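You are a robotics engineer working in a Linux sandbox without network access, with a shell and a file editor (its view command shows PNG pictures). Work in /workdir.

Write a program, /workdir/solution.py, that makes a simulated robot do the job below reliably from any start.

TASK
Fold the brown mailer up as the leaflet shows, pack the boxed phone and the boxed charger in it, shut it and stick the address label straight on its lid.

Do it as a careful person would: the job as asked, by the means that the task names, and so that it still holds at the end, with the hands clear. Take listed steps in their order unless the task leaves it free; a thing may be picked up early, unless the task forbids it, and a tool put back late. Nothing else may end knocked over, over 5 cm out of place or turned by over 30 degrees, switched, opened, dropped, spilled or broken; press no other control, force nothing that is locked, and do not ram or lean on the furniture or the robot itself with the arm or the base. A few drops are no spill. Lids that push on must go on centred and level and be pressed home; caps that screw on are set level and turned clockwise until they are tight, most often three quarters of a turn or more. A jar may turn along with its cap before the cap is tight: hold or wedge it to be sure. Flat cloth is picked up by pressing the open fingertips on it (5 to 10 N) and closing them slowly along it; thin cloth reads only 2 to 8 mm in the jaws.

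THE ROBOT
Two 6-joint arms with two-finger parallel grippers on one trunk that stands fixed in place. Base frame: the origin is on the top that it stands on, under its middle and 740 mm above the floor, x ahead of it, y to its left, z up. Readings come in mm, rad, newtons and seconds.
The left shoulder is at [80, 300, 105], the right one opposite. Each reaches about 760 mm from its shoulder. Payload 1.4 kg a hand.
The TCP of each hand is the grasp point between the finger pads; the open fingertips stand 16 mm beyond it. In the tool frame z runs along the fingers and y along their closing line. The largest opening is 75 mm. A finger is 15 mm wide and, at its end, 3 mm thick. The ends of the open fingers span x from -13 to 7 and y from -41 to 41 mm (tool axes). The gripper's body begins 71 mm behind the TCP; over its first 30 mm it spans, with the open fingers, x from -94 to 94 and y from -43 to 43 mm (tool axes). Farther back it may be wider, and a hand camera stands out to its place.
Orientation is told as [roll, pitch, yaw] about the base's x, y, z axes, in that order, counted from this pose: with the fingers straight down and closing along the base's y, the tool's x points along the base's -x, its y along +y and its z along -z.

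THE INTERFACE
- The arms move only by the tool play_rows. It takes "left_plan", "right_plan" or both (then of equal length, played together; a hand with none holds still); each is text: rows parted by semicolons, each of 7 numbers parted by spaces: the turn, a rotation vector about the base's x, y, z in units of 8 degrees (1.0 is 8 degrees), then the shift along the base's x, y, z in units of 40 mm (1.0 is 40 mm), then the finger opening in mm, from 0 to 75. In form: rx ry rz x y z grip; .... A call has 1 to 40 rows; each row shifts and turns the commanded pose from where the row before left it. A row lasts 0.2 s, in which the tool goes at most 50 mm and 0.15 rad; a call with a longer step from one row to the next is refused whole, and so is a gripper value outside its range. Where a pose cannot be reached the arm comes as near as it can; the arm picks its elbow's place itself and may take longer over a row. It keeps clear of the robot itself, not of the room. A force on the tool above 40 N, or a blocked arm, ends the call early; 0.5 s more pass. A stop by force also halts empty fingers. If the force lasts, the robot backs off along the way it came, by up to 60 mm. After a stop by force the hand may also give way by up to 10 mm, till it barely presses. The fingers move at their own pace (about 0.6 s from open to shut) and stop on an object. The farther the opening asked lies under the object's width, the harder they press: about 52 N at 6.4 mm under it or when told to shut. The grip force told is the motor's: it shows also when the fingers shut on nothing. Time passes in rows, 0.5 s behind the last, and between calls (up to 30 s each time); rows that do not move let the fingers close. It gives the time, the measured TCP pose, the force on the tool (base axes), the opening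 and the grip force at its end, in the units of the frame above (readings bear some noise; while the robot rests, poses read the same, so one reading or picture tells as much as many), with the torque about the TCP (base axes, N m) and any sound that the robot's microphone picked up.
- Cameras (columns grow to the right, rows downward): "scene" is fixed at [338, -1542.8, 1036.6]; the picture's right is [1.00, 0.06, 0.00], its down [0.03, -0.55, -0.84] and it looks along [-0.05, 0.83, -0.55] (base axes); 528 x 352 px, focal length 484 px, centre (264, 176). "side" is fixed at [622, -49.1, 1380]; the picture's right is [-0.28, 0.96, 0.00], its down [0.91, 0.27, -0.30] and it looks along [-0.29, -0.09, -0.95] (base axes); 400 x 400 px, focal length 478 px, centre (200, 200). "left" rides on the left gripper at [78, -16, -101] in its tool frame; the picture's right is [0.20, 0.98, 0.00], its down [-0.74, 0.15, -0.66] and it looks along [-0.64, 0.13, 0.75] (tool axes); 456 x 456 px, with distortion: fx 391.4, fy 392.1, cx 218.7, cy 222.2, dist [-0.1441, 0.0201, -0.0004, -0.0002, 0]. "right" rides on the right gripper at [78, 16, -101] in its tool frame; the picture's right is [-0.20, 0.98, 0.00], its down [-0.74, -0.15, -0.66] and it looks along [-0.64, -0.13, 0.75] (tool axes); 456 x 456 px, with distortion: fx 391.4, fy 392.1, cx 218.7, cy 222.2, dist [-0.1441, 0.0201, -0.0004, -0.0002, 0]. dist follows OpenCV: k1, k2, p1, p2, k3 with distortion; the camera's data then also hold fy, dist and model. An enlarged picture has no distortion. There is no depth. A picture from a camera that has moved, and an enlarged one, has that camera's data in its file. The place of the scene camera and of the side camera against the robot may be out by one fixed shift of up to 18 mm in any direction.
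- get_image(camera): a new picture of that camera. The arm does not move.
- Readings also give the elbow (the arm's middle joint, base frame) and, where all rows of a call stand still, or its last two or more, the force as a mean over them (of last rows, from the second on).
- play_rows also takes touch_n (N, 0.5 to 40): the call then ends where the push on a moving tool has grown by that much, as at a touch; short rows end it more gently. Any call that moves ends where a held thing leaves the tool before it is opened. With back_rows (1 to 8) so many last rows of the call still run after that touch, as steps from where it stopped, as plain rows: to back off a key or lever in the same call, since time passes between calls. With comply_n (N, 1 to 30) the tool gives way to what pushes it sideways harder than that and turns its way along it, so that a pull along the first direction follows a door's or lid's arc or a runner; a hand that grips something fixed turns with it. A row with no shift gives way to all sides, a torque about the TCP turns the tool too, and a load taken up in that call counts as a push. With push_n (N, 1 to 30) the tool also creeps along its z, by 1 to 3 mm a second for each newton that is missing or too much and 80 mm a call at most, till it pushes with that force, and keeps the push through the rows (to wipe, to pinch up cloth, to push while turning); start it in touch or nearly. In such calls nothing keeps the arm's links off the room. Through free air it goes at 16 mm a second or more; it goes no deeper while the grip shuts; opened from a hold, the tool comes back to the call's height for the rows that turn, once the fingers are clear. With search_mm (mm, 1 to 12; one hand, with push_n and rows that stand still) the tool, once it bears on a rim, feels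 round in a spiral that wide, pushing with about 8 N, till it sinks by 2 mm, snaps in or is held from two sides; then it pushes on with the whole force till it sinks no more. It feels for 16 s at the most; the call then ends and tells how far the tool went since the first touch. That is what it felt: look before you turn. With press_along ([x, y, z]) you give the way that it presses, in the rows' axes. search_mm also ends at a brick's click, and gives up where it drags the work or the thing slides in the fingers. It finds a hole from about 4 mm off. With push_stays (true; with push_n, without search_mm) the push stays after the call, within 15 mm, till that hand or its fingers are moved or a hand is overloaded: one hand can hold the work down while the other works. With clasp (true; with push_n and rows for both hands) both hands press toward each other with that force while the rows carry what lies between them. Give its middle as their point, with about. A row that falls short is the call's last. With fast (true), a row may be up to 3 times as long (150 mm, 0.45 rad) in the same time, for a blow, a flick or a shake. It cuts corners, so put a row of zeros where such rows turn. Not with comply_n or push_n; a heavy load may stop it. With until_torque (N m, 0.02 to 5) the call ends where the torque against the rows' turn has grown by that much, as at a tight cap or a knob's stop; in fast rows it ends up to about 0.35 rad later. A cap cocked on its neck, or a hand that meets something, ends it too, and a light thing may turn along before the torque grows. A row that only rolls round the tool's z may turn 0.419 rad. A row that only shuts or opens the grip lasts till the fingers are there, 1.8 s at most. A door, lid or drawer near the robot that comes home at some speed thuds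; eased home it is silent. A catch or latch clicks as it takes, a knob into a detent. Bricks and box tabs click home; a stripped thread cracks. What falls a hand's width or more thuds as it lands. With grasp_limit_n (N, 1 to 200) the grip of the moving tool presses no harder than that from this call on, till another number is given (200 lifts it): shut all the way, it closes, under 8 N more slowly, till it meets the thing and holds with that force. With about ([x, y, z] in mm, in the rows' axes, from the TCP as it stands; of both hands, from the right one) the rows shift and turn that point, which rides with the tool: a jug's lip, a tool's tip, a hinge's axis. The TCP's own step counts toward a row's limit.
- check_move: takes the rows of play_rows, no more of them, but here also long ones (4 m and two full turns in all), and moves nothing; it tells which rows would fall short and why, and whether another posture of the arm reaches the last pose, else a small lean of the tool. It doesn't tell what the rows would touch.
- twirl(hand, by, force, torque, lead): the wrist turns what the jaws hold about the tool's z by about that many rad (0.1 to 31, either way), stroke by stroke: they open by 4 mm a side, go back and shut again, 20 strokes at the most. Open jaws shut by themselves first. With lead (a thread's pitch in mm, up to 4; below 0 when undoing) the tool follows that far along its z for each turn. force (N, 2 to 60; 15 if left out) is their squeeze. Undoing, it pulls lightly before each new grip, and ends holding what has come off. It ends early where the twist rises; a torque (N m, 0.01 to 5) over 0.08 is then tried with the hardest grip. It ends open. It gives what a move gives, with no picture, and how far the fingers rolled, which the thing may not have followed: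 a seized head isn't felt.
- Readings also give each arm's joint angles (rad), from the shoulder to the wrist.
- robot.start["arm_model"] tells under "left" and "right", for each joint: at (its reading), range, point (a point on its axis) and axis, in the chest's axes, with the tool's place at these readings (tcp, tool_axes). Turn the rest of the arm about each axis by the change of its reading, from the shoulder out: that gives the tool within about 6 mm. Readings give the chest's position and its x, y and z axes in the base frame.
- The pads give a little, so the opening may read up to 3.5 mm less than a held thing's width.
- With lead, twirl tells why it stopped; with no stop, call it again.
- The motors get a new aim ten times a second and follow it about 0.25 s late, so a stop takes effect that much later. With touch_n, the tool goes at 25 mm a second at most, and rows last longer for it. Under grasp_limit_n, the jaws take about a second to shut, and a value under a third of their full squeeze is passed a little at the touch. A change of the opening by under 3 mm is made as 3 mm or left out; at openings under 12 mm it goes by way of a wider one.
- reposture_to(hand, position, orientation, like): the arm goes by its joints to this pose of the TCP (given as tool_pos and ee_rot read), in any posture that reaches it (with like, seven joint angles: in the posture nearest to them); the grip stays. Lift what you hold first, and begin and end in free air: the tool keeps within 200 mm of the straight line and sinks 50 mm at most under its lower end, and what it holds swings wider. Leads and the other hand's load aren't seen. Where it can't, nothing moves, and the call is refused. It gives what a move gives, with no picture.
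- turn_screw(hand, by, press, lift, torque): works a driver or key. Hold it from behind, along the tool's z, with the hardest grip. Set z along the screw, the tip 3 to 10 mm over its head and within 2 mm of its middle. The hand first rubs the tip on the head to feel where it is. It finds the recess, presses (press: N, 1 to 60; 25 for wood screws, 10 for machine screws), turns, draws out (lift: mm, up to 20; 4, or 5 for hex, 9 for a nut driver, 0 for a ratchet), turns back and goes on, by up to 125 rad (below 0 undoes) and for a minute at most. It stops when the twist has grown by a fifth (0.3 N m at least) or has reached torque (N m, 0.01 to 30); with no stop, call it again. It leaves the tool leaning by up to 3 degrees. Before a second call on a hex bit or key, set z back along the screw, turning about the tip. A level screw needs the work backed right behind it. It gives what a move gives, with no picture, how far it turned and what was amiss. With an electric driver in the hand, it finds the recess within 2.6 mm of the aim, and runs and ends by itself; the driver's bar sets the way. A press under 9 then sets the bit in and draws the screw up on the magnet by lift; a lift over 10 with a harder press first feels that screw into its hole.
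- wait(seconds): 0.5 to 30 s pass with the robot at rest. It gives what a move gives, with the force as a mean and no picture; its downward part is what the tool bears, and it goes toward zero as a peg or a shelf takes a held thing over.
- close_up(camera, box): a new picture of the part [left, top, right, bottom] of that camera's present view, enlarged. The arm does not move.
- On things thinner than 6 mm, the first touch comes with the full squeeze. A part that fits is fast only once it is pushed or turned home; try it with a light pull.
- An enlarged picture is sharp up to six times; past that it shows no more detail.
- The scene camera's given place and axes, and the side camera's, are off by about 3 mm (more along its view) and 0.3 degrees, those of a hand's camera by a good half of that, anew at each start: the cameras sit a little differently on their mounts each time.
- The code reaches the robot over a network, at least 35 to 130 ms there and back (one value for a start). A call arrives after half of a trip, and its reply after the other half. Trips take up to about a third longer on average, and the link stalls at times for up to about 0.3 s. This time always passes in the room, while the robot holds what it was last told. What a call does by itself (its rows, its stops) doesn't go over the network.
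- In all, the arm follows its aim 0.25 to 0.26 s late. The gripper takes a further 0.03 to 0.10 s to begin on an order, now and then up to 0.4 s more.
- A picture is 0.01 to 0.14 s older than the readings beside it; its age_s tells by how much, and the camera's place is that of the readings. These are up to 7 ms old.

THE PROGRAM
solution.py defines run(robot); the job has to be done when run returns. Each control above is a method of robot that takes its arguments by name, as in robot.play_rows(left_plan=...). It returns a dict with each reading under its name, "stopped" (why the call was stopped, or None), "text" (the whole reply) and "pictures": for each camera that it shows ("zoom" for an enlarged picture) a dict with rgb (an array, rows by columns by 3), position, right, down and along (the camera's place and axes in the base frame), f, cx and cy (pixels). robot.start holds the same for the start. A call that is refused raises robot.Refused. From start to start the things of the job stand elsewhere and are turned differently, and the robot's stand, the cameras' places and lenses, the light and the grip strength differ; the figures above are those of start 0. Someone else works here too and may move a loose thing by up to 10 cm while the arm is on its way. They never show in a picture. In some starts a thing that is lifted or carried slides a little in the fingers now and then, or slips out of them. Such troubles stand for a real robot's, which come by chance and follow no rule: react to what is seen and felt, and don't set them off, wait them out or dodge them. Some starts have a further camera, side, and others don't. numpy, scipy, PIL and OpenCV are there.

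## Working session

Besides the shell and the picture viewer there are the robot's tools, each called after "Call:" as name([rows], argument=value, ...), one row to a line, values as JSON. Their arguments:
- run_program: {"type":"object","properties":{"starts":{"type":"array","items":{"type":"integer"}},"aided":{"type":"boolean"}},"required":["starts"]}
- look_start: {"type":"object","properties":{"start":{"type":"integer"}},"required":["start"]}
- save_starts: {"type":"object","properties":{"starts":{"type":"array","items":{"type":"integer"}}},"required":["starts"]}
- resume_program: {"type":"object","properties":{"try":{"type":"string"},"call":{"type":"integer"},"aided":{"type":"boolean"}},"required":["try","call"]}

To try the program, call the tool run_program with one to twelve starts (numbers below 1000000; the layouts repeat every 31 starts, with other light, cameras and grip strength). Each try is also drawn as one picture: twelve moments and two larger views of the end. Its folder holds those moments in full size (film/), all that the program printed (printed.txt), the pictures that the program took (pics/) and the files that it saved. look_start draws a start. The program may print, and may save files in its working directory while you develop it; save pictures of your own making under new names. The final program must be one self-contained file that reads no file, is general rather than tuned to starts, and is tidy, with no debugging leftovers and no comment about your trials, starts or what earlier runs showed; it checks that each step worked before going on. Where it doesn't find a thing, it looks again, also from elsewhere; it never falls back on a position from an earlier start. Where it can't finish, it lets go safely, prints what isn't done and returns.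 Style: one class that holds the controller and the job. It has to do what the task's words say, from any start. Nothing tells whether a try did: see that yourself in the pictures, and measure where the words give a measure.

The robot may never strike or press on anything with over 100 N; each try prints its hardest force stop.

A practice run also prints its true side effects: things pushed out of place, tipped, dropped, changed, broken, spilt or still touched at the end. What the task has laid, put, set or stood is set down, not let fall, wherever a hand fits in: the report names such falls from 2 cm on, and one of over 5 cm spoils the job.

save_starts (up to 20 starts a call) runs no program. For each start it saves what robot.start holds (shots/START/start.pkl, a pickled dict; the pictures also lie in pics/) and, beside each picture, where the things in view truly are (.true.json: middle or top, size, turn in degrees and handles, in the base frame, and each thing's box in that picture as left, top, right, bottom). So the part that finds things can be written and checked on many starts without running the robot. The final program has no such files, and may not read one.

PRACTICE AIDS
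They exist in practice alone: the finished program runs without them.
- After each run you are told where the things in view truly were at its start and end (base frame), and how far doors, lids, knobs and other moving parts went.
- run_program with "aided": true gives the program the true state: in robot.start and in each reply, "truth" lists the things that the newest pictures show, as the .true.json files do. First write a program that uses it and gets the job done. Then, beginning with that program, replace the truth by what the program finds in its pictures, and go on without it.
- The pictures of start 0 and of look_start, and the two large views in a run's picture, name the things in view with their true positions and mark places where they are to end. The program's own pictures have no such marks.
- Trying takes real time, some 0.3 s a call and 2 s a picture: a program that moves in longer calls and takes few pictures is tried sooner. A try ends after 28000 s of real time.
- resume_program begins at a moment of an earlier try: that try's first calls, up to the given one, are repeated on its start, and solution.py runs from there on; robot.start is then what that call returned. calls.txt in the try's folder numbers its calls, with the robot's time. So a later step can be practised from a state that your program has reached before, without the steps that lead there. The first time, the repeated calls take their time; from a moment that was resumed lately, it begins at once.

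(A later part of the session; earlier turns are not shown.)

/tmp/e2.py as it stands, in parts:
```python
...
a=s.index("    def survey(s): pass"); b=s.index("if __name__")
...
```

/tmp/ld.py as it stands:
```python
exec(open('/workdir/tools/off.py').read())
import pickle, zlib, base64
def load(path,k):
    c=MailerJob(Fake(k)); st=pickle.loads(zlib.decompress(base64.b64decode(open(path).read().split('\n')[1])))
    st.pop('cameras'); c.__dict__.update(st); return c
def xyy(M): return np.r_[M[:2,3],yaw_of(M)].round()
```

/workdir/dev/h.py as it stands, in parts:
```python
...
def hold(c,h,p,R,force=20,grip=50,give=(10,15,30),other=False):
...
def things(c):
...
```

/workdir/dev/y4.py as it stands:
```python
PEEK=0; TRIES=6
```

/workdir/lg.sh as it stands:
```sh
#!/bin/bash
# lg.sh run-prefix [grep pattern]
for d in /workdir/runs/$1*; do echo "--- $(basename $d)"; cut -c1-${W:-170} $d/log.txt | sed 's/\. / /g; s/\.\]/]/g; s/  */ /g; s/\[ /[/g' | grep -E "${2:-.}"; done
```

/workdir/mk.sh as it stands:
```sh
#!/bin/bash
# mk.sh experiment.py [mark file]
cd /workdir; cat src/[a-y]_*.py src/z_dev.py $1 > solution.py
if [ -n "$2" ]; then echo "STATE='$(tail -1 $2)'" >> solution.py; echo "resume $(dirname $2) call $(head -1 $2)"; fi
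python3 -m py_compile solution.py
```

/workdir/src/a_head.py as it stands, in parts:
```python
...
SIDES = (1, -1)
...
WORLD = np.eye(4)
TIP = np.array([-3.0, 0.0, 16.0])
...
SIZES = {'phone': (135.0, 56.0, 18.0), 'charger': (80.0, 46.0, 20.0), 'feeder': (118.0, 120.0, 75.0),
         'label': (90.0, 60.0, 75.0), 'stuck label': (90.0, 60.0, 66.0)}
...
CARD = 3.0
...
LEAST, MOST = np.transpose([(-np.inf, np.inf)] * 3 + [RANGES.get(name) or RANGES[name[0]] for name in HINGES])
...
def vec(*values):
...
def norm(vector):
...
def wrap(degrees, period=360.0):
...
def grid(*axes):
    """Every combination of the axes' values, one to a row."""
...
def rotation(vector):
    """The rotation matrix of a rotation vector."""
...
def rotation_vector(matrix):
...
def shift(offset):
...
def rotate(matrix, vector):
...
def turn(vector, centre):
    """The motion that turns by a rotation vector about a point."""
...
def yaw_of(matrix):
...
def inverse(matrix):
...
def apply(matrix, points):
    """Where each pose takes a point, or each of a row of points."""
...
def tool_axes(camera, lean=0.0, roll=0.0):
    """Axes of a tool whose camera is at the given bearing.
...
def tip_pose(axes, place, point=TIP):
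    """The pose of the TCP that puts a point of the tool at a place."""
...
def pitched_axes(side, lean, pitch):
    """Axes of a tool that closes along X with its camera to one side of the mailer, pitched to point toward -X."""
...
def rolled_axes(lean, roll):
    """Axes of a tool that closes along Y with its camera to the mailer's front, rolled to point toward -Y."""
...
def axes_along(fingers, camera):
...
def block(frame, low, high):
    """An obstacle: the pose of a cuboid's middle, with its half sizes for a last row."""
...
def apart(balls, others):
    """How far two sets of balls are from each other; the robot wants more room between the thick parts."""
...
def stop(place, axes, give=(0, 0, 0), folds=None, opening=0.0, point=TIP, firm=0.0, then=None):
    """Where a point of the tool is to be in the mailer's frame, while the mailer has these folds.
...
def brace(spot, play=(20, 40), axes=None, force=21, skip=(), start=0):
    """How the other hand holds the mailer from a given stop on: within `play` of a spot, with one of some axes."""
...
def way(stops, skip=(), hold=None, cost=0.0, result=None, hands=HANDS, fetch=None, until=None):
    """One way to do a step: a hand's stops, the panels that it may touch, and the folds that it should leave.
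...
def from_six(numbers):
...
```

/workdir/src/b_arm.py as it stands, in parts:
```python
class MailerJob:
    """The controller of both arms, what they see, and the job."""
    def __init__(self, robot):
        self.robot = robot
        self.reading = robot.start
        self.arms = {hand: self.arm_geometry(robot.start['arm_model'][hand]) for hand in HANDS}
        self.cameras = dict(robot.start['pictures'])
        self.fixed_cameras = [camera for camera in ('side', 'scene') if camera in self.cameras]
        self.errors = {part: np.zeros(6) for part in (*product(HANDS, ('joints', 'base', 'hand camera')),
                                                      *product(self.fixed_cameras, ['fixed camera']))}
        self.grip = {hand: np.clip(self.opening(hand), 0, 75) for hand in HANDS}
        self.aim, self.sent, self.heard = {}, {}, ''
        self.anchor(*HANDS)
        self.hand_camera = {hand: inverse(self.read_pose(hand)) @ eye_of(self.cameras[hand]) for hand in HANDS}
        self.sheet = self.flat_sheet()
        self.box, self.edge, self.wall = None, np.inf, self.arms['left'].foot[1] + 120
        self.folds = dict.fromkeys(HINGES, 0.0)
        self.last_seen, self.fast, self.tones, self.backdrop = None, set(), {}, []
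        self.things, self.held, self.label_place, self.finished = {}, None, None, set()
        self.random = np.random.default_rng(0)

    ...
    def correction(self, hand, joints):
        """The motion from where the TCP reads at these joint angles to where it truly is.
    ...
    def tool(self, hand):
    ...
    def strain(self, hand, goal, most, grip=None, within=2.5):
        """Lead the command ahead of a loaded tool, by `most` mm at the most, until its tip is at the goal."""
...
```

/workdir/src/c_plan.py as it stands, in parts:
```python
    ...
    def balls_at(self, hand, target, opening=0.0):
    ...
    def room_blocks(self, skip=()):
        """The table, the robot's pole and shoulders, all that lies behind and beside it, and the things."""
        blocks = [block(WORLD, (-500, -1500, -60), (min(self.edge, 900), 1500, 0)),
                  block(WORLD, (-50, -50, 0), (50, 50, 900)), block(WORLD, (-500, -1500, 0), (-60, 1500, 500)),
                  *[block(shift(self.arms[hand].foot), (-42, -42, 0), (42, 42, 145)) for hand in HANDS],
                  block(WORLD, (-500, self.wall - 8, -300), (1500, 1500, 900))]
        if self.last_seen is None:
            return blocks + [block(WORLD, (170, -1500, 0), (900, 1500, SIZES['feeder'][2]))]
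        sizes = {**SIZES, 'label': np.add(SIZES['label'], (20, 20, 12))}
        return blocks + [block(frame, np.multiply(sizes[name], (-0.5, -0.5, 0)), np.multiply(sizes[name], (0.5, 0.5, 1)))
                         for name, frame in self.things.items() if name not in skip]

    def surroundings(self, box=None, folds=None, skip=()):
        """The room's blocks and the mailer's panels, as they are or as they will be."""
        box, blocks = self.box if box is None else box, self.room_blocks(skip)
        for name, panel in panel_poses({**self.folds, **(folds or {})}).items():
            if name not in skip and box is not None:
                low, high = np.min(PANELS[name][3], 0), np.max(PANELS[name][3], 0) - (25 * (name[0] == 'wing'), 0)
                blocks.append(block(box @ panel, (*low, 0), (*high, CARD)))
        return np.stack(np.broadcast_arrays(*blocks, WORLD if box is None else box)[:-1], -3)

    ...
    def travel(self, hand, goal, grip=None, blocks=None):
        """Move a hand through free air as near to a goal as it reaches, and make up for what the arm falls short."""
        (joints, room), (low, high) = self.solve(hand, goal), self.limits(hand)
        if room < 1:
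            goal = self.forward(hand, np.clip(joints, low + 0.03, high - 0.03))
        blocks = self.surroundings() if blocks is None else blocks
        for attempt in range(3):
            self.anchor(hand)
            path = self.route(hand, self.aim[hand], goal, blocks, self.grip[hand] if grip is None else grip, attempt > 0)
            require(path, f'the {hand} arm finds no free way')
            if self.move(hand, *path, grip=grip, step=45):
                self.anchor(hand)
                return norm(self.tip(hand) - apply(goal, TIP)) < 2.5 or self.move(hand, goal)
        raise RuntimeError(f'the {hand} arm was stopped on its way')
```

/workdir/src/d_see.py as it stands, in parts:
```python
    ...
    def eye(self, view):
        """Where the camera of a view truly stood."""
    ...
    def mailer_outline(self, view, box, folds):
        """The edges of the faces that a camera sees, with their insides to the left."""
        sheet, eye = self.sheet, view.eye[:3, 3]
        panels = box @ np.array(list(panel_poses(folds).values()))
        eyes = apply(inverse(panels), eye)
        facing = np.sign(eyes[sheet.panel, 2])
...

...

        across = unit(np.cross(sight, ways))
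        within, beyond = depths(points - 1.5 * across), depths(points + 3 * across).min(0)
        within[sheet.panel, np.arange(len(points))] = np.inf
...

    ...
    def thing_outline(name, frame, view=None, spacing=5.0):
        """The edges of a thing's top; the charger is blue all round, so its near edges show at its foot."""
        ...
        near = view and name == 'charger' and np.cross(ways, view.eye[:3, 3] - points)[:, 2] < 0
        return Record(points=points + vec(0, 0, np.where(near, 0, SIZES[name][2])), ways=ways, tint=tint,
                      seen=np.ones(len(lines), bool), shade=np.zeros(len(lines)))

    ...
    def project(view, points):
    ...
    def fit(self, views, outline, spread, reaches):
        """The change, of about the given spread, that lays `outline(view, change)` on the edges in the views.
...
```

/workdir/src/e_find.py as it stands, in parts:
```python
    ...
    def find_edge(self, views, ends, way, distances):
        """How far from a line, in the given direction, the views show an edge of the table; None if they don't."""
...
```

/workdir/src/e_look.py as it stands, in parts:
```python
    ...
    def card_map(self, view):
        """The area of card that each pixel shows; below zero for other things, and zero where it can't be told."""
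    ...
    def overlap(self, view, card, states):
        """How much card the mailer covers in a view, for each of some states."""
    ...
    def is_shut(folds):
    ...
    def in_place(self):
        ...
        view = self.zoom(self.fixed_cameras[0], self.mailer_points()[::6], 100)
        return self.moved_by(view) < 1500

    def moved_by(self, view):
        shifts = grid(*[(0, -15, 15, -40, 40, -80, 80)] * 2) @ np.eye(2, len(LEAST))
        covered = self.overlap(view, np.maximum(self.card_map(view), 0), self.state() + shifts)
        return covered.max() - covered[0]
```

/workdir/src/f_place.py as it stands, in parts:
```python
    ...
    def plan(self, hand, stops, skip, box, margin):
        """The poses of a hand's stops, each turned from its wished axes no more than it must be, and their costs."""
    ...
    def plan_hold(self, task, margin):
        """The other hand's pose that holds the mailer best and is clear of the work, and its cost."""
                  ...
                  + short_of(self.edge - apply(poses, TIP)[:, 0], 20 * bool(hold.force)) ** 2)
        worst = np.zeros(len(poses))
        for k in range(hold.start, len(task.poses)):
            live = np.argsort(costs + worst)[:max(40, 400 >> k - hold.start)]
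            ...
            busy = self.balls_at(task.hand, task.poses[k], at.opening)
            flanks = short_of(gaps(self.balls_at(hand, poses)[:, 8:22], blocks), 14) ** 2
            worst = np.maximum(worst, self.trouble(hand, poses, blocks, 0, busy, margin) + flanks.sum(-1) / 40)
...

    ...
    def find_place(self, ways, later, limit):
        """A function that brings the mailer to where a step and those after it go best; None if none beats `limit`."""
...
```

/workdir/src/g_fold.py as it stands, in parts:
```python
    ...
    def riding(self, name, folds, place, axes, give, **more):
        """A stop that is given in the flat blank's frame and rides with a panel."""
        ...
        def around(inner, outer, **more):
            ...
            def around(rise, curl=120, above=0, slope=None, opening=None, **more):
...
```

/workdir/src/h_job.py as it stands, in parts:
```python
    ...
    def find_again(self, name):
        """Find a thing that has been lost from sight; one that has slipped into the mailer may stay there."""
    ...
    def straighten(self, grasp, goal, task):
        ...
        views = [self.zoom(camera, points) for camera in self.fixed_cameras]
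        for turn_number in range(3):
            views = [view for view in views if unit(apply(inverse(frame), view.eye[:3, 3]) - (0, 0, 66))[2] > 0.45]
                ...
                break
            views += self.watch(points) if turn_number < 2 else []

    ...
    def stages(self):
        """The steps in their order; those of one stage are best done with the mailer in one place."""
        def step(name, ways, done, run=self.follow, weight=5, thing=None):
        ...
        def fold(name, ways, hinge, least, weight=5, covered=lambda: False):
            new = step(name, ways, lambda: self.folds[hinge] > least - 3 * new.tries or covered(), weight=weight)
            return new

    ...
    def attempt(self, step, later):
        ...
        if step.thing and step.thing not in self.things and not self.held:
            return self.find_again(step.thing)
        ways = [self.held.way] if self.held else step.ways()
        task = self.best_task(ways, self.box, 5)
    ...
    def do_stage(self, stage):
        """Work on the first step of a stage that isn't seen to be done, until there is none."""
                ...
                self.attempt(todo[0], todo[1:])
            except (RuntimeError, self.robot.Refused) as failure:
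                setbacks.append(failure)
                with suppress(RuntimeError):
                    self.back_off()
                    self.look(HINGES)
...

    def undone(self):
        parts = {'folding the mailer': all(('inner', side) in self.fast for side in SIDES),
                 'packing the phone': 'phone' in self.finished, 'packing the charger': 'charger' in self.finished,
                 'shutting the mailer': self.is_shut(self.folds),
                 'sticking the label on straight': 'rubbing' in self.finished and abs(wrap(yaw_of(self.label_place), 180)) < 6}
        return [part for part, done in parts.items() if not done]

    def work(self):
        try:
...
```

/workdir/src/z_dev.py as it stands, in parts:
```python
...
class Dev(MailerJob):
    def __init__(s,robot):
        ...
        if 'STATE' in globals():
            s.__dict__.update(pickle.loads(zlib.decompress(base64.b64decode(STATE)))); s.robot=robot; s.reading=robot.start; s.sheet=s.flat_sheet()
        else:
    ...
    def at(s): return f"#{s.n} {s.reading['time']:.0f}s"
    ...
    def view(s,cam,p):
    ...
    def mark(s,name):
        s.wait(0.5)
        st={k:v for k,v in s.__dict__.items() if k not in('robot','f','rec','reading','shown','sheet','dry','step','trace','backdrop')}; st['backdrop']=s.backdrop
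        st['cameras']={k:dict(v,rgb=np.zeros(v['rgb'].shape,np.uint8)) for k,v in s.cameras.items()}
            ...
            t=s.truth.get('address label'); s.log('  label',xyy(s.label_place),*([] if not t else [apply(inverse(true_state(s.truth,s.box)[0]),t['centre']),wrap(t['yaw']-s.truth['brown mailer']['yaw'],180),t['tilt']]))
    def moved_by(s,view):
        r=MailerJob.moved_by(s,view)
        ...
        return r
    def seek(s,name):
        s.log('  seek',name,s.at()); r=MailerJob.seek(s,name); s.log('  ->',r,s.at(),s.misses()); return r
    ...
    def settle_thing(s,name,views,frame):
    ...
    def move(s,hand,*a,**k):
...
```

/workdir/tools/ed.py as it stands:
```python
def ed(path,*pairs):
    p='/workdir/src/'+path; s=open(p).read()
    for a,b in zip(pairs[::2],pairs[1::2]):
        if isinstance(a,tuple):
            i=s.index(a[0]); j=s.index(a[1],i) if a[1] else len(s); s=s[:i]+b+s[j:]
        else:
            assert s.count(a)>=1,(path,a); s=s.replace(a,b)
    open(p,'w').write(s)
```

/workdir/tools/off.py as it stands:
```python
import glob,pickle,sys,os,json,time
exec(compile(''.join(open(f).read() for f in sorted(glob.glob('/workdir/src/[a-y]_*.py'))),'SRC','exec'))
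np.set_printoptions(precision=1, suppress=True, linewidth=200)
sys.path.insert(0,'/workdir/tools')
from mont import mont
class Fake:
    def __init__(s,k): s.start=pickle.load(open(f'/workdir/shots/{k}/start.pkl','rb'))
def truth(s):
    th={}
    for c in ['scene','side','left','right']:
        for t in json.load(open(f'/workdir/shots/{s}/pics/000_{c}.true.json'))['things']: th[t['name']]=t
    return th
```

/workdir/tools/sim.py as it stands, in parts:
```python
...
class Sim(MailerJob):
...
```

```bash
cd /workdir; W=150 ./lg.sh 104
```

```text
--- 104_start162
== 19 stick the label on #604 1402s
 at #608 1409s True [-0.4 0.7 0.5
#614 1422s do l cost 4.4/4.2 hold [-18 12 70] z [0.2 0.1 -1 ]
 in hand #619 1427s ['side', 'scene'] 0.82 [3.1 -18.4 -17.2]
 #621 1427s s1 l[38 37 106] lag[1 1 -0] F[-0 -0 0] w0 L[-9 34 104] -21 t29
 #624 1430s s2 l[23 63 98] lag[2 1 1] F[3 2 0] w0 L[-21 46 96] -5 t28
 #627 1431s s3 l[23 64 86] lag[2 2 0] F[1 1 2] w0 L[-20 47 84] -4 t28
 hold F [0.8 1.7 4.9]
 #634 1440s s4 l[23 65 71] lag[2 2 1] F[-0 -0 1] w0 L[-20 46 72] 1 t9
 #638 1442s s5 l[23 65 76] lag[1 2 2] F[5 0 -1] w12 L[-20 47 72] 1 t11
 #641 1445s s6 l[37 101 82] lag[0 2 2] F[-4 -2 -0] w12 L[-5 83 77] 1 t18
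 T#647 1452s [362 -22 -22] w+=98(-9)
 seek label #647 1452s
 -> False #670 1543s 
 SETBACK #670 1543s RuntimeError('the label was not found') attempt:1864>find_again:1760>require:324
 T#672 1543s [362 -22 -22] w+=98(-9)
 seek label #672 1543s
 -> False #700 1657s 
 SETBACK #700 1657s RuntimeError('the label was not found') attempt:1864>find_again:1760>require:324
 T#704 1673s [362 -22 -22] w+=98(-9)
 seek label #704 1673s
 -> False #728 1767s 
 SETBACK #728 1767s RuntimeError('the label was not found') attempt:1864>find_again:1760>require:324
 T#730 1767s [362 -22 -22] w+=98(-9)
 seek label #730 1767s
 -> False #754 1873s 
 SETBACK #754 1873s RuntimeError('the label was not found') attempt:1864>find_again:1760>require:324
 T#759 1892s [362 -22 -22] w+=98(-9)
 seek label #759 1892s
 -> False #784 1985s 
 SETBACK #784 1985s RuntimeError('the label was not found') attempt:1864>find_again:1760>require:324
 T#789 2006s [362 -22 -22] w+=98(-9)
 seek label #789 2006s
 -> False #813 2092s 
 SETBACK #813 2092s RuntimeError('the label was not found') attempt:1864>find_again:1760>require:324
 T#816 2107s [362 -22 -22] w+=98(-9)
 seek label #816 2107s
 -> False #842 2212s 
 SETBACK #842 2212s RuntimeError('the label was not found') attempt:1864>find_again:1760>require:324
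 T#844 2212s [362 -22 -22] w+=98(-9)
 seek label #844 2212s
 -> False #870 2307s 
 SETBACK #870 2307s RuntimeError('the label was not found') attempt:1864>find_again:1760>require:324
 T#872 2307s [362 -22 -22] w+=98(-9)
EXC RuntimeError('cannot stick the label on: the label was not found') exp:2088>do_stage:1890>require:324
end #872 2307s real 1494 cpu 485
```

```bash
cd /workdir && cat > /tmp/a2.py <<'E'
exec(open('/tmp/ld.py').read())
c=load('/workdir/runs/087_start162/mark_19.txt',7)
R=[r for r in pickle.load(open('/workdir/runs/104_start162/rec.pkl','rb')) if 617<=r['n']<=619]
c.reading=dict(R[0]['r'],text=''); views=[c.view(r['cam'],dict(r['pic'],rgb=cv2.imdecode(r['pic']['rgb'],1)[:,:,::-1])) for r in R]
side,slant=-1,20
axes = rotation((0, 0, -side * slant)) @ axes_along(vec(0, side, 0), (-1, 0, 0))
frame=c.tool('left')@inverse(tip_pose(axes, vec(36, -16 * side, 66), (0, 0, 16)))
print(inverse(c.box)@frame@shift((0,0,66)))
s,seen=c.settle_thing('stuck label',views,frame); print(s,xyy(inverse(frame)@seen))
ims=[]
for r,v in zip(R,views):
    im=cv2.resize(cv2.imdecode(r['pic']['rgb'],1),None,fx=2,fy=2); im[np.isnan(v.colour[...,0])]//=2
    for f,col in((frame,(0,0,255)),(seen,(0,255,0))):
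        for p in c.project(v,c.thing_outline('stuck label',f).points)[0]: cv2.circle(im,tuple(map(int,p)),3,col,-1)
    ims.append(cv2.resize(im,None,fx=450/im.shape[0],fy=450/im.shape[0]))
cv2.imwrite('/workdir/view/a.png',np.hstack(ims))
E
python3 /tmp/a2.py
```

```text
[[  1.    0.    0.2  -0.9]
 [  0.    0.9  -0.4  19.9]
 [ -0.2   0.4   0.9 104.2]
 [  0.    0.    0.    1. ]]
0.8208328922589619 [  3. -18. -17.]
```

View /workdir/view/a.png

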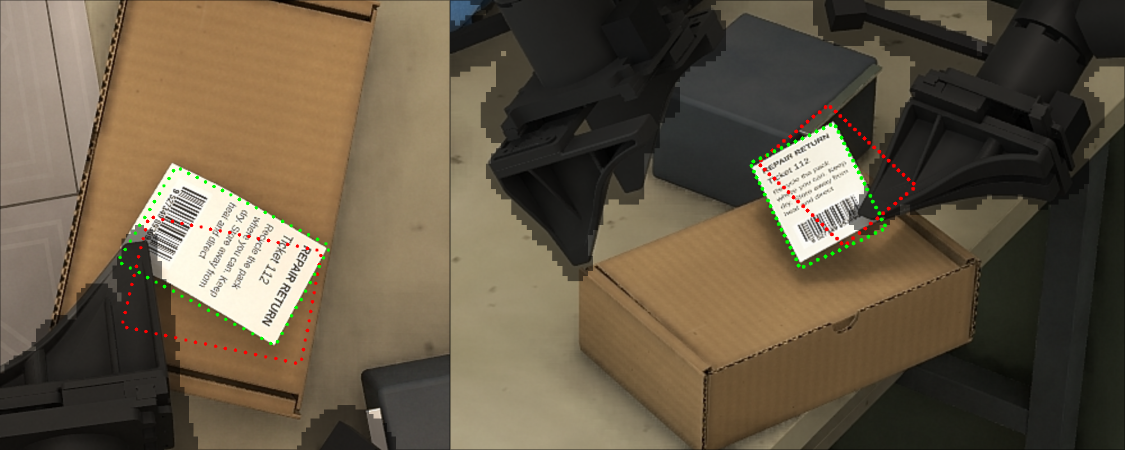

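```bash
cd /workdir && cat > /tmp/e.py <<'E'
exec(open('/workdir/tools/ed.py').read())
ed('d_see.py',"Record(points=points + vec(0, 0, np.where(near, 0, SIZES[name][2])), ways=ways, tint=tint,\n                      seen=",
"Record(points=points + rotate(frame, vec(0, 0, np.where(near, 0, SIZES[name][2]))), ways=ways,\n                      tint=tint, seen=")
ed('h_job.py',"            return self.find_again(step.thing)\n","            step.tries += 2\n            return self.find_again(step.thing)\n")
E
python3 /tmp/e.py; python3 /tmp/a2.py | tail -1
cat > dev/b1.py <<'E'
PEEK=1; TRIES=1
def come_near(s,*a):
    r=MailerJob.come_near(s,*a)@turn(vec(0,0,8),vec(36,0,0)); s.fixed_cameras=['scene']; return r
def seek(s,*a): raise KeyboardInterrupt
Dev.come_near=come_near; Dev.seek=seek
def exp(c):
    c.k=18
    c.do_stage([*c.stages()][-1])
E
./mk.sh dev/b1.py runs/087_start162/mark_19.txt
```

```text
0.851001516977946 [ -7.  12. -18.]
resume runs/087_start162 call 603
```

Call:
resume_program(try="087_start162", call=603, aided=true)

```text
start 162: the program ran to its end; ended at 1483 s after 53 calls; force stops 0; side effects: none; picture: runs/105_start162/film.png
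truly, at the start (base frame, mm): brown mailer middle [248.0, -196.0, 2.0], turned 55.0 degrees; boxed phone middle [311.0, -659.0, 9.0], turned -6.0 degrees; brown mailer inside top [245.0, -194.0, 3.0], turned 55.0 degrees; boxed charger middle [163.0, -582.0, 10.0], turned -59.0 degrees; address label middle [286.0, 155.0, 75.0], turned 90.0 degrees; brown mailer front wall middle [329.0, -252.0, 2.0], turned to 0.0 degrees (shut 90.0, open 0.0); brown mailer right front ear middle [404.0, -140.0, 2.0], turned to -0.0 degrees (shut 90.0, open 0.0); brown mailer left front ear middle [251.0, -362.0, 2.0], turned to -0.0 degrees (shut 90.0, open 0.0); label feeder middle [248.0, 155.0, 38.0], turned 90.0 degrees; brown mailer right outer wall middle [328.0, -81.0, 2.0], turned to 0.0 degrees (shut 90.0, open 0.0); brown mailer left outer wall middle [169.0, -311.0, 2.0], turned to 0.0 degrees (shut 90.0, open 0.0); brown mailer right wall top middle [348.0, -52.0, 2.0], turned to 0.0 degrees (shut 90.0, open 0.0); brown mailer left wall top middle [149.0, -340.0, 2.0], turned to 0.0 degrees (shut 90.0, open 0.0); brown mailer right inner wall middle [367.0, -24.0, 2.0], turned to 0.0 degrees (shut 90.0, open 0.0); brown mailer left inner wall middle [129.0, -368.0, 2.0], turned to 0.0 degrees (shut 90.0, open 0.0); brown mailer back wall middle [167.0, -140.0, 2.0], turned to -0.0 degrees (shut 90.0, open 0.0)
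truly, at the end (base frame, mm): brown mailer middle [362.0, -22.0, 2.0], turned 68.0 degrees; address label middle [372.0, -1.0, 64.0], turned 69.0 degrees; brown mailer right wall top middle [401.0, 76.0, 65.0], turned to 81.3 degrees (shut 90.0, open 0.0); label feeder middle [248.0, 155.0, 38.0], turned 90.0 degrees; brown mailer right outer wall middle [402.0, 79.0, 33.0], turned to 89.6 degrees (shut 90.0, open 0.0); brown mailer right inner wall middle [400.0, 72.0, 35.0], turned to 98.0 degrees (shut 90.0, open 0.0); brown mailer right lid wing middle [397.0, 65.0, 39.0], turned to 97.5 degrees (shut 90.0, open 0.0); brown mailer left wall top middle [322.0, -119.0, 65.0], turned to 82.0 degrees (shut 90.0, open 0.0); brown mailer left outer wall middle [321.0, -122.0, 33.0], turned to 89.6 degrees (shut 90.0, open 0.0); brown mailer left inner wall middle [324.0, -116.0, 34.0], turned to 97.3 degrees (shut 90.0, open 0.0); brown mailer left lid wing middle [327.0, -109.0, 39.0], turned to 97.2 degrees (shut 90.0, open 0.0); brown mailer lid middle [361.0, -21.0, 62.0], turned to 91.3 degrees (shut 90.0, open 0.0); brown mailer back wall middle [300.0, 3.0, 33.0], turned to 90.7 degrees (shut 90.0, open 0.0); brown mailer front wall middle [424.0, -47.0, 33.0], turned to 89.5 degrees (shut 90.0, open 0.0); brown mailer tuck flap middle [421.0, -46.0, 32.0], turned to 88.2 degrees (shut 90.0, open 0.0)
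truly, parts that move: brown mailer front wall turns from 90 (shut) to 0 (open) degrees: 0 at the start, 0 to 89.5 on the way, 89.5 at the end; brown mailer right front ear turns from 90 (shut) to 0 (open) degrees: -0 at the start, -0 to 89.6 on the way, 89.6 at the end; brown mailer left front ear turns from 90 (shut) to 0 (open) degrees: -0 at the start, -0 to -0 on the way, -0 at the end; brown mailer right outer wall turns from 90 (shut) to 0 (open) degrees: 0 at the start, 0 to 89.6 on the way, 89.6 at the end; brown mailer left outer wall turns from 90 (shut) to 0 (open) degrees: 0 at the start, 0 to 89.6 on the way, 89.6 at the end; brown mailer right wall top turns from 90 (shut) to 0 (open) degrees: 0 at the start, 0 to 81.3 on the way, 81.3 at the end; brown mailer left wall top turns from 90 (shut) to 0 (open) degrees: 0 at the start, 0 to 82 on the way, 82 at the end; brown mailer right inner wall turns from 90 (shut) to 0 (open) degrees: 0 at the start, 0 to 98 on the way, 98 at the end
```

```bash
cd /workdir; W=150 ./lg.sh 105
```

```text
--- 105_start162
== 19 stick the label on #604 1401s
 at #608 1409s True [-0.3 0.8 0.7
#614 1421s do l cost 4.4/4.2 hold [-18 12 70] z [0.2 0.1 -1 ]
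 in hand #618 1426s ['scene'] 0.51 [-7.6 11.6 -18.8]
 #620 1426s s1 l[37 37 107] lag[1 0 -1] F[2 0 1] w0 L[-11 35 106] -24 t28
 #624 1429s s2 l[42 40 100] lag[1 1 1] F[0 -0 -2] w0 L[-0 22 98] -5 t28
 #628 1431s s3 l[42 39 85] lag[2 2 -1] F[-2 -1 1] w0 L[-1 22 83] -5 t27
 hold F [-0.4 0.6 4.7]
 #634 1439s s4 l[42 42 72] lag[1 1 -1] F[-0 -0 1] w0 L[0 23 72] 0 t17
 #637 1440s s5 l[41 41 76] lag[1 1 0] F[3 1 -1] w12 L[-1 23 72] 1 t23
 #640 1443s s6 l[55 77 84] lag[0 2 -1] F[-3 -2 -0] w12 L[0 23 66] 1 t4
 T#645 1448s [362 -22 -22] w+=98(-9)
 label [1.5 22.5 -0.1] [1.4 23.2 64 ] 1.0 2
== 20 press the label down #646 1451s
#646 1451s do r cost 0.0/0.0
 #652 1472s s15 r[39 22 75] lag[-1 1 1] F[-2 -5 -2] w29 
 T#656 1483s [362 -22 -22] err [-1 4 0] w+=98(-9)
 label [2.7 21.2 -0.2] [1.4 23.2 64 ] 1.0 2
end #656 1483s real 91 cpu 7
```

```bash
cd /workdir && awk 'length>120{print FILENAME":"FNR": "$0}' src/[a-y]_*.py; cat src/[a-y]_*.py > /tmp/all.py; python3 -m pyflakes /tmp/all.py 2>&1 | head; python3 - <<'E'
import re
s=open('/tmp/all.py').read()
for n in re.findall(r'def (\w+)',s)+re.findall(r'^([A-Z_]+) =',s,re.M):
    if len(re.findall(r'\b'+n+r'\b',s))<2: print('unused',n)
E
```

```text
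src/b_arm.py:176:             count = max(norm((target - last)[:3, 3]) / step, norm(rotation_vector(target @ inverse(last))) / min(7, step))
src/c_plan.py:14:         spots = shoulder + np.concatenate([upper * np.linspace(0.5, 1, 3), upper + fore * np.linspace(0.06 + 0.2j, 1, 6),
src/c_plan.py:36:         return blocks + [block(frame, np.multiply(sizes[name], (-0.5, -0.5, 0)), np.multiply(sizes[name], (0.5, 0.5, 1)))
src/c_plan.py:117:             path = self.route(hand, self.aim[hand], goal, blocks, self.grip[hand] if grip is None else grip, attempt > 0)
src/d_see.py:6:         rgb, focal, centre = picture['rgb'], vec(picture['f'], picture.get('fy', picture['f'])), vec(picture['cx'], picture['cy'])
src/d_see.py:29:         return self.correction(view.camera, view.joints) @ view.given @ from_six(self.errors[view.camera, 'hand camera'])
src/d_see.py:89:         points = rotate(own, sheet.points + np.cross(sheet.ways, WORLD[2, :3]) + vec(0, 0, CARD * (facing > 0))) + own[:, :3, 3]
src/d_see.py:96:             x, y = np.moveaxis(np.clip(2 * (eyes[:, None] + part[..., None] * rays) + 650, 0, 1299).astype(int), -1, 0)[:2]
src/d_see.py:97:             return np.where(sheet.chart[x, y] == np.arange(len(panels))[:, None], (part - 1) * norm(probes - eye), np.inf)
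src/e_find.py:88:         self.wall = self.find_edge(views, [(min(self.edge, 600), 0), (-50, 0)], (0, 1), range(400, 1000, 4)) or self.wall
src/e_look.py:90:         states += self.random.normal(0, 35 - 23 * axes[2], states.shape) * (self.random.random(states.shape) < wild * loose)
src/e_look.py:104:         state = np.clip(state + self.fit(views, outline, (1.5 + 1.5 * loose)[free], (4, 2.5))[0] @ axes[free], LEAST, MOST)
src/f_place.py:157:             both, here = able[first] & able[second] & (turning | (abs(yaws[first] - yaws[second]) < 1)), np.flatnonzero(able)
src/f_place.py:238:             arrived = self.strain(hand, poses[0], at.firm, grips) if at.firm else self.move(hand, *poses, grip=grips, step=8)
src/g_fold.py:74:             return stop(place, rolled_axes(20, side * np.interp(fold or angle, (60, 130), (52, 25))), (10, 15, 20), **more)
src/g_fold.py:153:                 return self.riding('lid', {'lid': self.folds['lid'] + sway}, place, rotation((side * tilt, 0, 0)) @ axes,
src/g_fold.py:188:             stops += [around(rise, curl, firm=25) for rise, curl in ((38, flap), (37, 92), (34, 120), (26, 120), (19, 120))]
src/g_fold.py:192:             hold = brace((-70, 0, 36), (0, 40), pitched_axes(*grid(SIDES, (0, 20, 35), [-35]).T), 0, ['back'], len(crease))
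src/h_job.py:143:             stops = [stop(apply(frame, (x, 0, z)), tool_axes(camera, lean), (0, 10, 25), opening=30 * (camera % 180 == 0))
src/h_job.py:176:                step('stick the label on', self.label_ways, lambda: self.label_place is not None, self.label, 20, 'label'),
src/h_job.py:233:                  'sticking the label on straight': 'rubbing' in self.finished and abs(wrap(yaw_of(self.label_place), 180)) < 6}
python3.13: No module named pyflakes
unused __init__
```

```bash
cd /workdir && cat > /tmp/e.py <<'E'
exec(open('/workdir/tools/ed.py').read())
ed('b_arm.py',
"""            count = max(norm((target - last)[:3, 3]) / step, norm(rotation_vector(target @ inverse(last))) / min(7, step))
            parts = np.linspace(0, 1, int(count) + 2)[1:]
""","""            distance, angle = norm((target - last)[:3, 3]), norm(rotation_vector(target @ inverse(last)))
            parts = np.linspace(0, 1, int(max(distance / step, angle / min(7, step))) + 2)[1:]
""")
ed('c_plan.py',
"""        spots = shoulder + np.concatenate([upper * np.linspace(0.5, 1, 3), upper + fore * np.linspace(0.06 + 0.2j, 1, 6),
""","""        spots = shoulder + np.concatenate([upper * np.linspace(0.5, 1, 3),
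                                           upper + fore * np.linspace(0.06 + 0.2j, 1, 6),
""",
("        sizes = {**SIZES, 'label'","    def surroundings"),
"""        sizes = {name: np.add(size, np.multiply((20, 20, 12), name == 'label')) for name, size in SIZES.items()}
        return blocks + [block(frame, sizes[name] * (-0.5, -0.5, 0), sizes[name] * (0.5, 0.5, 1))
                         for name, frame in self.things.items() if name not in skip]

""",
"""        blocks = self.surroundings() if blocks is None else blocks
        for attempt in range(3):""","""        blocks = self.surroundings() if blocks is None else blocks
        grip = self.grip[hand] if grip is None else grip
        for attempt in range(3):""",
"blocks, self.grip[hand] if grip is None else grip, attempt > 0)","blocks, grip, attempt > 0)")
ed('d_see.py',
"""        rgb, focal, centre = picture['rgb'], vec(picture['f'], picture.get('fy', picture['f'])), vec(picture['cx'], picture['cy'])
""","""        rgb, centre = picture['rgb'], vec(picture['cx'], picture['cy'])
        focal = vec(picture['f'], picture.get('fy', picture['f']))
""",
"""        return self.correction(view.camera, view.joints) @ view.given @ from_six(self.errors[view.camera, 'hand camera'])
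""","""        mount = from_six(self.errors[view.camera, 'hand camera'])
        return self.correction(view.camera, view.joints) @ view.given @ mount
""",
"""        points = rotate(own, sheet.points + np.cross(sheet.ways, WORLD[2, :3]) + vec(0, 0, CARD * (facing > 0))) + own[:, :3, 3]
""","""        flat = sheet.points + np.cross(sheet.ways, (0, 0, 1)) + vec(0, 0, CARD * (facing > 0))
        points = rotate(own, flat) + own[:, :3, 3]
""",
("            x, y = np.moveaxis(np.clip(2 * (eyes","\n        across = "),
"""            hits = np.clip(2 * (eyes[:, None] + part[..., None] * rays) + 650, 0, 1299).astype(int)
            met = sheet.chart[hits[..., 0], hits[..., 1]] == np.arange(len(panels))[:, None]
            return np.where(met, (part - 1) * norm(probes - eye), np.inf)
""")
ed('e_find.py',
"""        self.wall = self.find_edge(views, [(min(self.edge, 600), 0), (-50, 0)], (0, 1), range(400, 1000, 4)) or self.wall
""","""        ends = [(min(self.edge, 600), 0), (-50, 0)]
        self.wall = self.find_edge(views, ends, (0, 1), range(400, 1000, 4)) or self.wall
""")
ed('e_look.py',
"""        states += self.random.normal(0, 35 - 23 * axes[2], states.shape) * (self.random.random(states.shape) < wild * loose)
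""","""        jumps = self.random.normal(0, 35 - 23 * axes[2], states.shape)
        states += jumps * (self.random.random(states.shape) < wild * loose)
""",
"""        state = np.clip(state + self.fit(views, outline, (1.5 + 1.5 * loose)[free], (4, 2.5))[0] @ axes[free], LEAST, MOST)
""","""        change = self.fit(views, outline, (1.5 + 1.5 * loose)[free], (4, 2.5))[0]
        state = np.clip(state + change @ axes[free], LEAST, MOST)
""",
("        return self.moved_by(view) < 1500",None),
"""        shifts = grid(*[(0, -15, 15, -40, 40, -80, 80)] * 2) @ np.eye(2, len(LEAST))
        covered = self.overlap(view, np.maximum(self.card_map(view), 0), self.state() + shifts)
        return covered.max() - covered[0] < 1500
""")
ed('z_dev.py',("    def moved_by(s,view):","    def seek(s,name)"),"")
ed('f_place.py',
"""            both, here = able[first] & able[second] & (turning | (abs(yaws[first] - yaws[second]) < 1)), np.flatnonzero(able)
""","""            both = able[first] & able[second] & (turning | (abs(yaws[first] - yaws[second]) < 1))
            here = np.flatnonzero(able)
""",
"""            arrived = self.strain(hand, poses[0], at.firm, grips) if at.firm else self.move(hand, *poses, grip=grips, step=8)
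""","""            if at.firm:
                arrived = self.strain(hand, poses[0], at.firm, grips)
            else:
                arrived = self.move(hand, *poses, grip=grips, step=8)
""")
ed('g_fold.py',
"""            return stop(place, rolled_axes(20, side * np.interp(fold or angle, (60, 130), (52, 25))), (10, 15, 20), **more)
""","""            roll = side * np.interp(fold or angle, (60, 130), (52, 25))
            return stop(place, rolled_axes(20, roll), (10, 15, 20), **more)
""",
"""                return self.riding('lid', {'lid': self.folds['lid'] + sway}, place, rotation((side * tilt, 0, 0)) @ axes,
                                   (6, 8, 0), opening=opening, **more)
""","""                return self.riding('lid', {'lid': self.folds['lid'] + sway}, place,
                                   rotation((side * tilt, 0, 0)) @ axes, (6, 8, 0), opening=opening, **more)
""",
"""            stops += [around(rise, curl, firm=25) for rise, curl in ((38, flap), (37, 92), (34, 120), (26, 120), (19, 120))]
""","""            stops += [around(rise, curl, firm=25)
                      for rise, curl in ((38, flap), (37, 92), (34, 120), (26, 120), (19, 120))]
""",
"""            hold = brace((-70, 0, 36), (0, 40), pitched_axes(*grid(SIDES, (0, 20, 35), [-35]).T), 0, ['back'], len(crease))
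""","""            hold = brace((-70, 0, 36), (0, 40), pitched_axes(*grid(SIDES, (0, 20, 35), [-35]).T), force=0,
                         skip=['back'], start=len(crease))
""")
ed('h_job.py',
"""            stops = [stop(apply(frame, (x, 0, z)), tool_axes(camera, lean), (0, 10, 25), opening=30 * (camera % 180 == 0))
""","""            opening = 0 if camera % 180 else 30
            stops = [stop(apply(frame, (x, 0, z)), tool_axes(camera, lean), (0, 10, 25), opening=opening)
""",
"""               step('stick the label on', self.label_ways, lambda: self.label_place is not None, self.label, 20, 'label'),
""","""               step('stick the label on', self.label_ways, lambda: self.label_place is not None, self.label, 20,
                    'label'),
""",
"""            new = step(name, ways, lambda: self.folds[hinge] > least - 3 * new.tries or covered(), weight=weight)
""","""            new = step(name, ways, lambda: self.folds[hinge] > least - 3 * new.tries or covered(), weight=weight)
""",
("    def undone(self):","    def work(self):"),
'''    def undone(self):
        straight = 'rubbing' in self.finished and abs(wrap(yaw_of(self.label_place), 180)) < 6
        parts = {'folding the mailer': all(('inner', side) in self.fast for side in SIDES),
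                 'packing the phone': 'phone' in self.finished, 'packing the charger': 'charger' in self.finished,
                 'shutting the mailer': self.is_shut(self.folds), 'sticking the label on straight': straight}
        return [part for part, done in parts.items() if not done]

''',
"""        except (RuntimeError, self.robot.Refused) as failure:
            print(f'Giving up: {failure}.')
            with suppress(RuntimeError, self.robot.Refused):
""","""        except self.failures as failure:
            print(f'Giving up: {failure}.')
            with suppress(*self.failures):
""",
"""            except (RuntimeError, self.robot.Refused) as failure:
                setbacks.append(failure)
                with suppress(RuntimeError):
""","""            except self.failures as failure:
                setbacks.append(failure)
                with suppress(*self.failures):
""",
"        for turn_number in range(3):","        for attempt in range(3):",
"if turn_number < 2 else []","if attempt < 2 else []")
ed('b_arm.py',"        self.reading = robot.start\n","        self.failures = (RuntimeError, ValueError, LookupError, cv2.error, robot.Refused)\n        self.reading = robot.start\n")
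ed('z_dev.py',"if k not in('robot','f',","if k not in('robot','failures','f',","s.robot=robot; s.reading=robot.start; s.sheet","s.robot=robot; s.failures=(RuntimeError,ValueError,LookupError,robot.Refused); s.reading=robot.start; s.sheet")
E
python3 /tmp/e.py; awk 'length>120{print FILENAME":"FNR": "$0}' src/[a-y]_*.py; sed -i 's/^class Fake:/class Fake:\n    Refused=type("Refused",(Exception,),{})/' tools/off.py; ./mk.sh dev/y4.py; (python3 tools/sim.py $(seq 0 2 30) > /tmp/s0.txt 2>&1 &) ; time python3 tools/dry.py 7 | cut -c1-120 | tail -32
```

```text
#154 275s do r cost 2.5/0.8 hold [-20.  53.   7.] z [ 0.1 -0.2 -1. ]
#166 307s carry r[ 83. -55.  36.] to [ 338. -226. -105.]
#173 324s do l cost 1.8/0.8 hold [33. -0.  7.] z [-0.2 -0.  -1. ]
#185 366s do l cost 0.7/0.0 hold [33. -0.  7.] z [-0.2 -0.  -1. ]
#200 404s do r cost 3.1/0.0 hold [-14. -55.   7.] z [ 0.2  0.4 -0.9]
#214 450s carry r[ 65. -55.  36.] to [ 338. -286.   25.]
#221 470s do l cost 0.3/0.0 hold [ 10. -40.   7.] z [ 0.  0. -1.]
#234 517s do l cost 2.0/0.0 hold [ 10. -40.   7.] z [ 0.  0. -1.]
#247 565s carry r[ 65. -55.  36.] to [ 323. -166. -155.]
#255 591s do r cost 2.0/0.0 hold [ 10. -70.   7.] z [ 0.   0.2 -1. ]
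#279 656s carry r[66. 25. 36.] to [ 308. -226.  155.]
#286 674s do l cost 0.4/0.0 hold [10. 55.  7.] z [ 0.  0. -1.]
#299 717s do l cost 2.1/0.0 hold [30. 55.  7.] z [ 0.  0. -1.]
#312 758s carry r[66. 25. 36.] to [ 323. -286.  155.]
#319 775s do l cost 1.5/0.0 hold [30. 25.  7.] z [ 0.  0. -1.]
#343 836s carry r[66. 25. 36.] to [338. -76. 155.]
#350 855s do r cost 0.3/0.0 hold [ 20. -63.   7.] z [ 0.  0. -1.]
#362 903s do r cost 1.1/0.0 hold [-25.  10.   7.] z [-0.2  0.1 -1. ]
#378 946s carry r[ 66. -25.  36.] to [383. -76.   5.]
#385 968s do r cost 3.0/1.0 hold [-10.  10.   7.] z [-0.  -0.2 -1. ]
#401 1007s carry r[ 66. -55.  36.] to [ 293. -136.  -25.]
#416 1037s do r cost 0.2/0.2
#430 1062s do r cost 0.2/0.2
#436 1079s do r cost 3.1/2.3 hold [-70.   0.  36.] z [ 0.6 -0.  -0.8]
#441 1104s do r cost 3.1/2.3 hold [-70.   0.  36.] z [ 0.6 -0.  -0.8]
#465 1154s do l cost 0.0/0.0 hold [-18.  12.  70.] z [ 0.  0. -1.]
  in hand #469 1160s ['side', 'scene'] 0.26 [-17.4   1.  -16.2]
  in hand #471 1164s ['side', 'scene', 'right'] 0.26 [-17.4   1.  -16.2]
  in hand #473 1166s ['side', 'scene', 'right', 'right'] 0.26 [-17.4   1.  -16.2]
#485 1191s do r cost 0.0/0.0
end #489 1208s real 99 cpu 100

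real	1m39.386s
user	1m38.782s
sys	0m1.778s
```

```bash
cd /workdir && cat > /tmp/e.py <<'E'
exec(open('/workdir/tools/ed.py').read())
ed('h_job.py',"""        except self.failures as failure:
            print(f'Giving up""","""        except Exception as failure:
            print(f'Giving up""")
E
python3 /tmp/e.py; ./mk.sh dev/y4.py; timeout 560 python3 tools/sim.py $(seq 1 2 15) > /tmp/s1.txt 2>&1; cat /tmp/s0.txt /tmp/s1.txt | grep -c .; cat /tmp/s0.txt /tmp/s1.txt | grep -i "giving\|not done\|!!\|Error"; cat /tmp/s0.txt /tmp/s1.txt | awk '{n=0; m=""; for(i=3;i<=NF;i++){if($i~/^C/)n++; if($i~/:[lr][0-9][0-9]/)m=m" "$i} print $1,$2,n,m}'
```

```text
19
Giving up: cannot roll a side wall in: the arms find no way to do it.
Not done: folding the mailer, packing the phone, packing the charger, shutting the mailer, sticking the label on straight.
0 46s 9 
2 82s 8 
4 56s 8 
6 51s 8 
8 46s 7 
10 125s 14 
12 52s 9 
14 120s 14 
16 49s 5 
1 40s 7 
3 72s 8 
5 96s 11 
7 57s 9 
9 53s 8 
11 77s 10 
Giving up: 0 
Not done: 0 
13 85s 5 
15 41s 10 
```

```bash
cd /workdir && grep "^13 " /tmp/s1.txt; cat /tmp/s0.txt | tail -2 | cut -c1-100; pgrep -f sim.py; python3 /tmp/d1.py 13 | cut -c1-400 | tail -12
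```

```text
13 85s Clr[307 -43 -8] rafr:r2 Cr[322 -193 -98] raba:l1 crba:l1 crfr:r4 Cr[292 -13 -148] fofrea:r1 fobaea:r3 Cr[322 17 -158] rosi:r1 Cr[307 -73 152] fofrea:l1 fobaea:l2
14 120s Clr[313 -173 -14] rafr:r3 Cr[313 -173 -104] raba:l1 crba:l1 crfr:r1 Cr[328 -113 -154] fofrea
16 49s rafr:r8 Cr[320 -59 114] raba:r3 crba:r1 crfr:l0 Cr[305 -209 144] fofrea:l1 fobaea:l2 rosi:l1 
16999
Giving up: cannot roll a side wall in: the arms find no way to do it.
Not done: folding the mailer, packing the phone, packing the charger, shutting the mailer, sticking the label on straight.
[307. -73. 152.] {'phone': array([ 286., -343., -174.]), 'charger': array([ 173., -410.,   87.]), 'label': array([367., 341.,  -7.]), 'feeder': array([329., 346.,  -7.])} 398 636
1
left 0.0 crowd [0.] [array([0.]), array([0.])] [0. 0. 0. 0. 0. 0. 0. 0. 0. 0. 0. 0. 0. 0. 0. 0. 0. 0. 0. 0. 0. 0. 0. 0.] [0.  0.1 0.  0.  0.  0.1 0.  0.  0.  0.  0.  0.  0.  0.  0.  0.  0.  0.  0.  0.  0.  0.  0.  0. ]
right 0.0 crowd [0.] [array([4479.7]), array([4890.2])] [ 3864.5  3504.3  3326.1  3662.2  2902.4  2620.2  2840.9  3200.4 34879.7 34098.  18564.8 16661.7 13393.5  9229.8  6419.6  4055.7  3019.   2492.9  2372.7  1762.   1338.      0.      0.      0. ] [ 4246.4  3869.3  3703.3  4034.1  3234.5  2936.1  3169.5  3548.7 36148.5 35547.6 19701.8 17526.3 14102.2  9815.1  6909.2  4446.6  3357.4  2801.2  2673
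3 120.0
5 120.0
6 120.0
8 120.0
```

View /workdir/shots/13/pics/000_side.png

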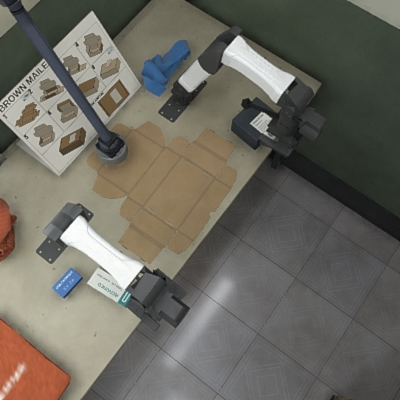

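```bash
cd /workdir && cat > /tmp/d2.py <<'E'
import sys; k=int(sys.argv[1]); sys.argv=sys.argv[:1]
exec(open('/workdir/tools/sim.py').read().split("if __name__")[0])
class D(Sim):
    def attempt(s,step,later):
        s.st=step; s.lt=later; Sim.attempt(s,step,later)
    def do_stage(s,stage):
        while todo:=[x for x in stage if not x.done()]: s.attempt(todo[0],todo[1:])
c=D(k); c.work(); step=c.st; ways=step.ways(); w=ways[0]
pickle.dump((c.box,c.folds,c.fast,c.things),open('/tmp/st13.pkl','wb'))
poses,costs=c.plan('left',w.stops,w.skip,c.box,5)
for n in range(1,len(poses)+1):
    task=Record(way=w,hand='left',box=c.box,poses=poses[:n]); H,cost=c.plan_hold(task,5); print(n-1,w.stops[n-1].place.round(),round(cost),apply(inverse(c.box)@H,TIP).round())
old=c.best_task
def bt(ways,box,m):
    r=old(ways,box,m); print(xyy(box),round(r.cost),getattr(r,'hand',''),end='; '); return r
c.best_task=bt; c.find_place(ways,[],80)
E
python3 /tmp/d2.py 13
```

```text
Giving up: the arms find no way to do it.
Not done: folding the mailer, packing the phone, packing the charger, shutting the mailer, sticking the label on straight.
0 [ 54. -94.  82.] 0 [10. 40.  7.]
1 [ 52. -94.  53.] 0 [10. 40.  7.]
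2 [ 28. -94.  51.] 0 [10. 40.  7.]
3 [ 26. -94.  82.] 0 [10. 40.  7.]
4 [-54. -94.  82.] 0 [10. 40.  7.]
5 [-52. -94.  53.] 0 [10. 40.  7.]
6 [-28. -94.  51.] 0 [10. 40.  7.]
7 [-26. -94.  82.] 0 [10. 40.  7.]
8 [ -42. -265.   30.] 0 [10. 40.  7.]
9 [ -42. -260.  -12.] 0 [10. 40.  7.]
10 [ -42. -212.  -12.] 0 [10. 40.  7.]
11 [ -30. -207.   19.] 0 [10. 40.  7.]
12 [  -6. -190.   53.] 0 [10. 40.  7.]
13 [  15. -164.   80.] 0 [10. 40.  7.]
14 [  15. -143.   98.] 0 [10. 40.  7.]
15 [  15. -112.  104.] 0 [10. 40.  7.]
16 [  15. -104.   74.] 0 [10. 40.  7.]
17 [ 15. -99.  64.] 0 [10. 40.  7.]
18 [  15. -101.   59.] 0 [10. 40.  7.]
19 [  15. -102.   52.] 0 [10. 40.  7.]
20 [  15. -102.   47.] 0 [10. 40.  7.]
21 [  15. -100.   29.] 1 [10. 55.  7.]
22 [  15. -106.   27.] 197 [30. 25.  7.]
23 [  15. -105.   95.] 197 [30. 25.  7.]
[292. -73. 152.] 120 ; [ 307. -163.  142.] 120 ; [ 232. -103.  132.] 120 ; [262. -13. 132.] 81 left; [ 247. -193.  122.] 120 ; [322. -73. 132.] 50 left; [ 322. -133.  162.] 100 left; [217. -43. 122.] 74 left; [307.  17. 132.] 82 left; [217.  17. 122.] 46 left; [ 262. -163.  142.] 120 ; [ 262. -133.  122.] 120 ; [322. -13. 142.] 83 left; [ 322. -133.  132.] 86 left; [ 217. -163.  122.] 120 ; [262. -73. 122.] 101 left; [262. -43. 142.] 120 ; [ 322. -163.  162.] 58 left; [322. -73. 152.] 120 ; [ 262. -103.  142.] 120 ; [247.  17. 122.] 67 left; [ 217. -103.  122.] 120 ; [ 262. -193.  132.] 120 ; [ 322. -103.  162.] 120 ; [322. -43. 132.] 63 left; 
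```

```bash
cd /workdir && pkill -f sim.py; cat /tmp/s0.txt | awk '{n=0; m=""; for(i=3;i<=NF;i++){if($i~/^C/)n++; if($i~/:[lr][0-9][0-9]/)m=m" "$i} print $1,$2,n,m}' | tail -n +10; cat > /tmp/e.py <<'E'
exec(open('/workdir/tools/ed.py').read())
ed('f_place.py',
("        worst = np.zeros(len(poses))\n        for k in range(hold.start","            flanks = "),
'''        worst, wished = np.zeros(len(poses)), self.balls_at(hand, poses[costs.argmin()])
        work = [(self.balls_at(task.hand, target, at.opening), at) for target, at in zip(task.poses, task.way.stops)]
        for rank, (busy, at) in enumerate(sorted(work[hold.start:], key=lambda pair: apart(wished, pair[0]))):
            live = np.argsort(costs + worst)[:max(40, 600 >> rank)]
            poses, costs, worst = poses[live], costs[live], worst[live]
            blocks = self.surroundings(task.box, at.folds, hold.skip)
''')
E
python3 /tmp/e.py; cat > sim.sh <<'E'
#!/bin/bash
# sim.sh K... : planning-only simulation on two cores
cd /workdir; printf '%s\n' "$@" | OMP_NUM_THREADS=1 xargs -P2 -n1 python3 tools/sim.py > /tmp/sim.txt 2>&1
grep -i "giving\|Error" /tmp/sim.txt; grep '^[0-9]' /tmp/sim.txt | sort -n | awk '{n=0; m=""; for(i=3;i<=NF;i++){if($i~/^C/)n++; if($i~/:[lr][0-9][0-9]/)m=m" "$i} printf "%s:%s/%d%s%s; ", $1,$2,n,m,($NF~/down/?"":" FAIL")}'
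E
chmod +x sim.sh; time ./sim.sh 13 9 11 14 15 16 17 18 19 20 22 23
```

```text
18 51s 8 
20 56s 8 
22 48s 7 
9:53s/8; 11:83s/9; 13:41s/6; 14:125s/13; 15:45s/10; 16:46s/6; 17:84s/8; 18:49s/8; 19:46s/6; 20:46s/7; 22:41s/6; 23:49s/7; 
real	6m2.435s
user	11m6.225s
sys	0m37.032s
```

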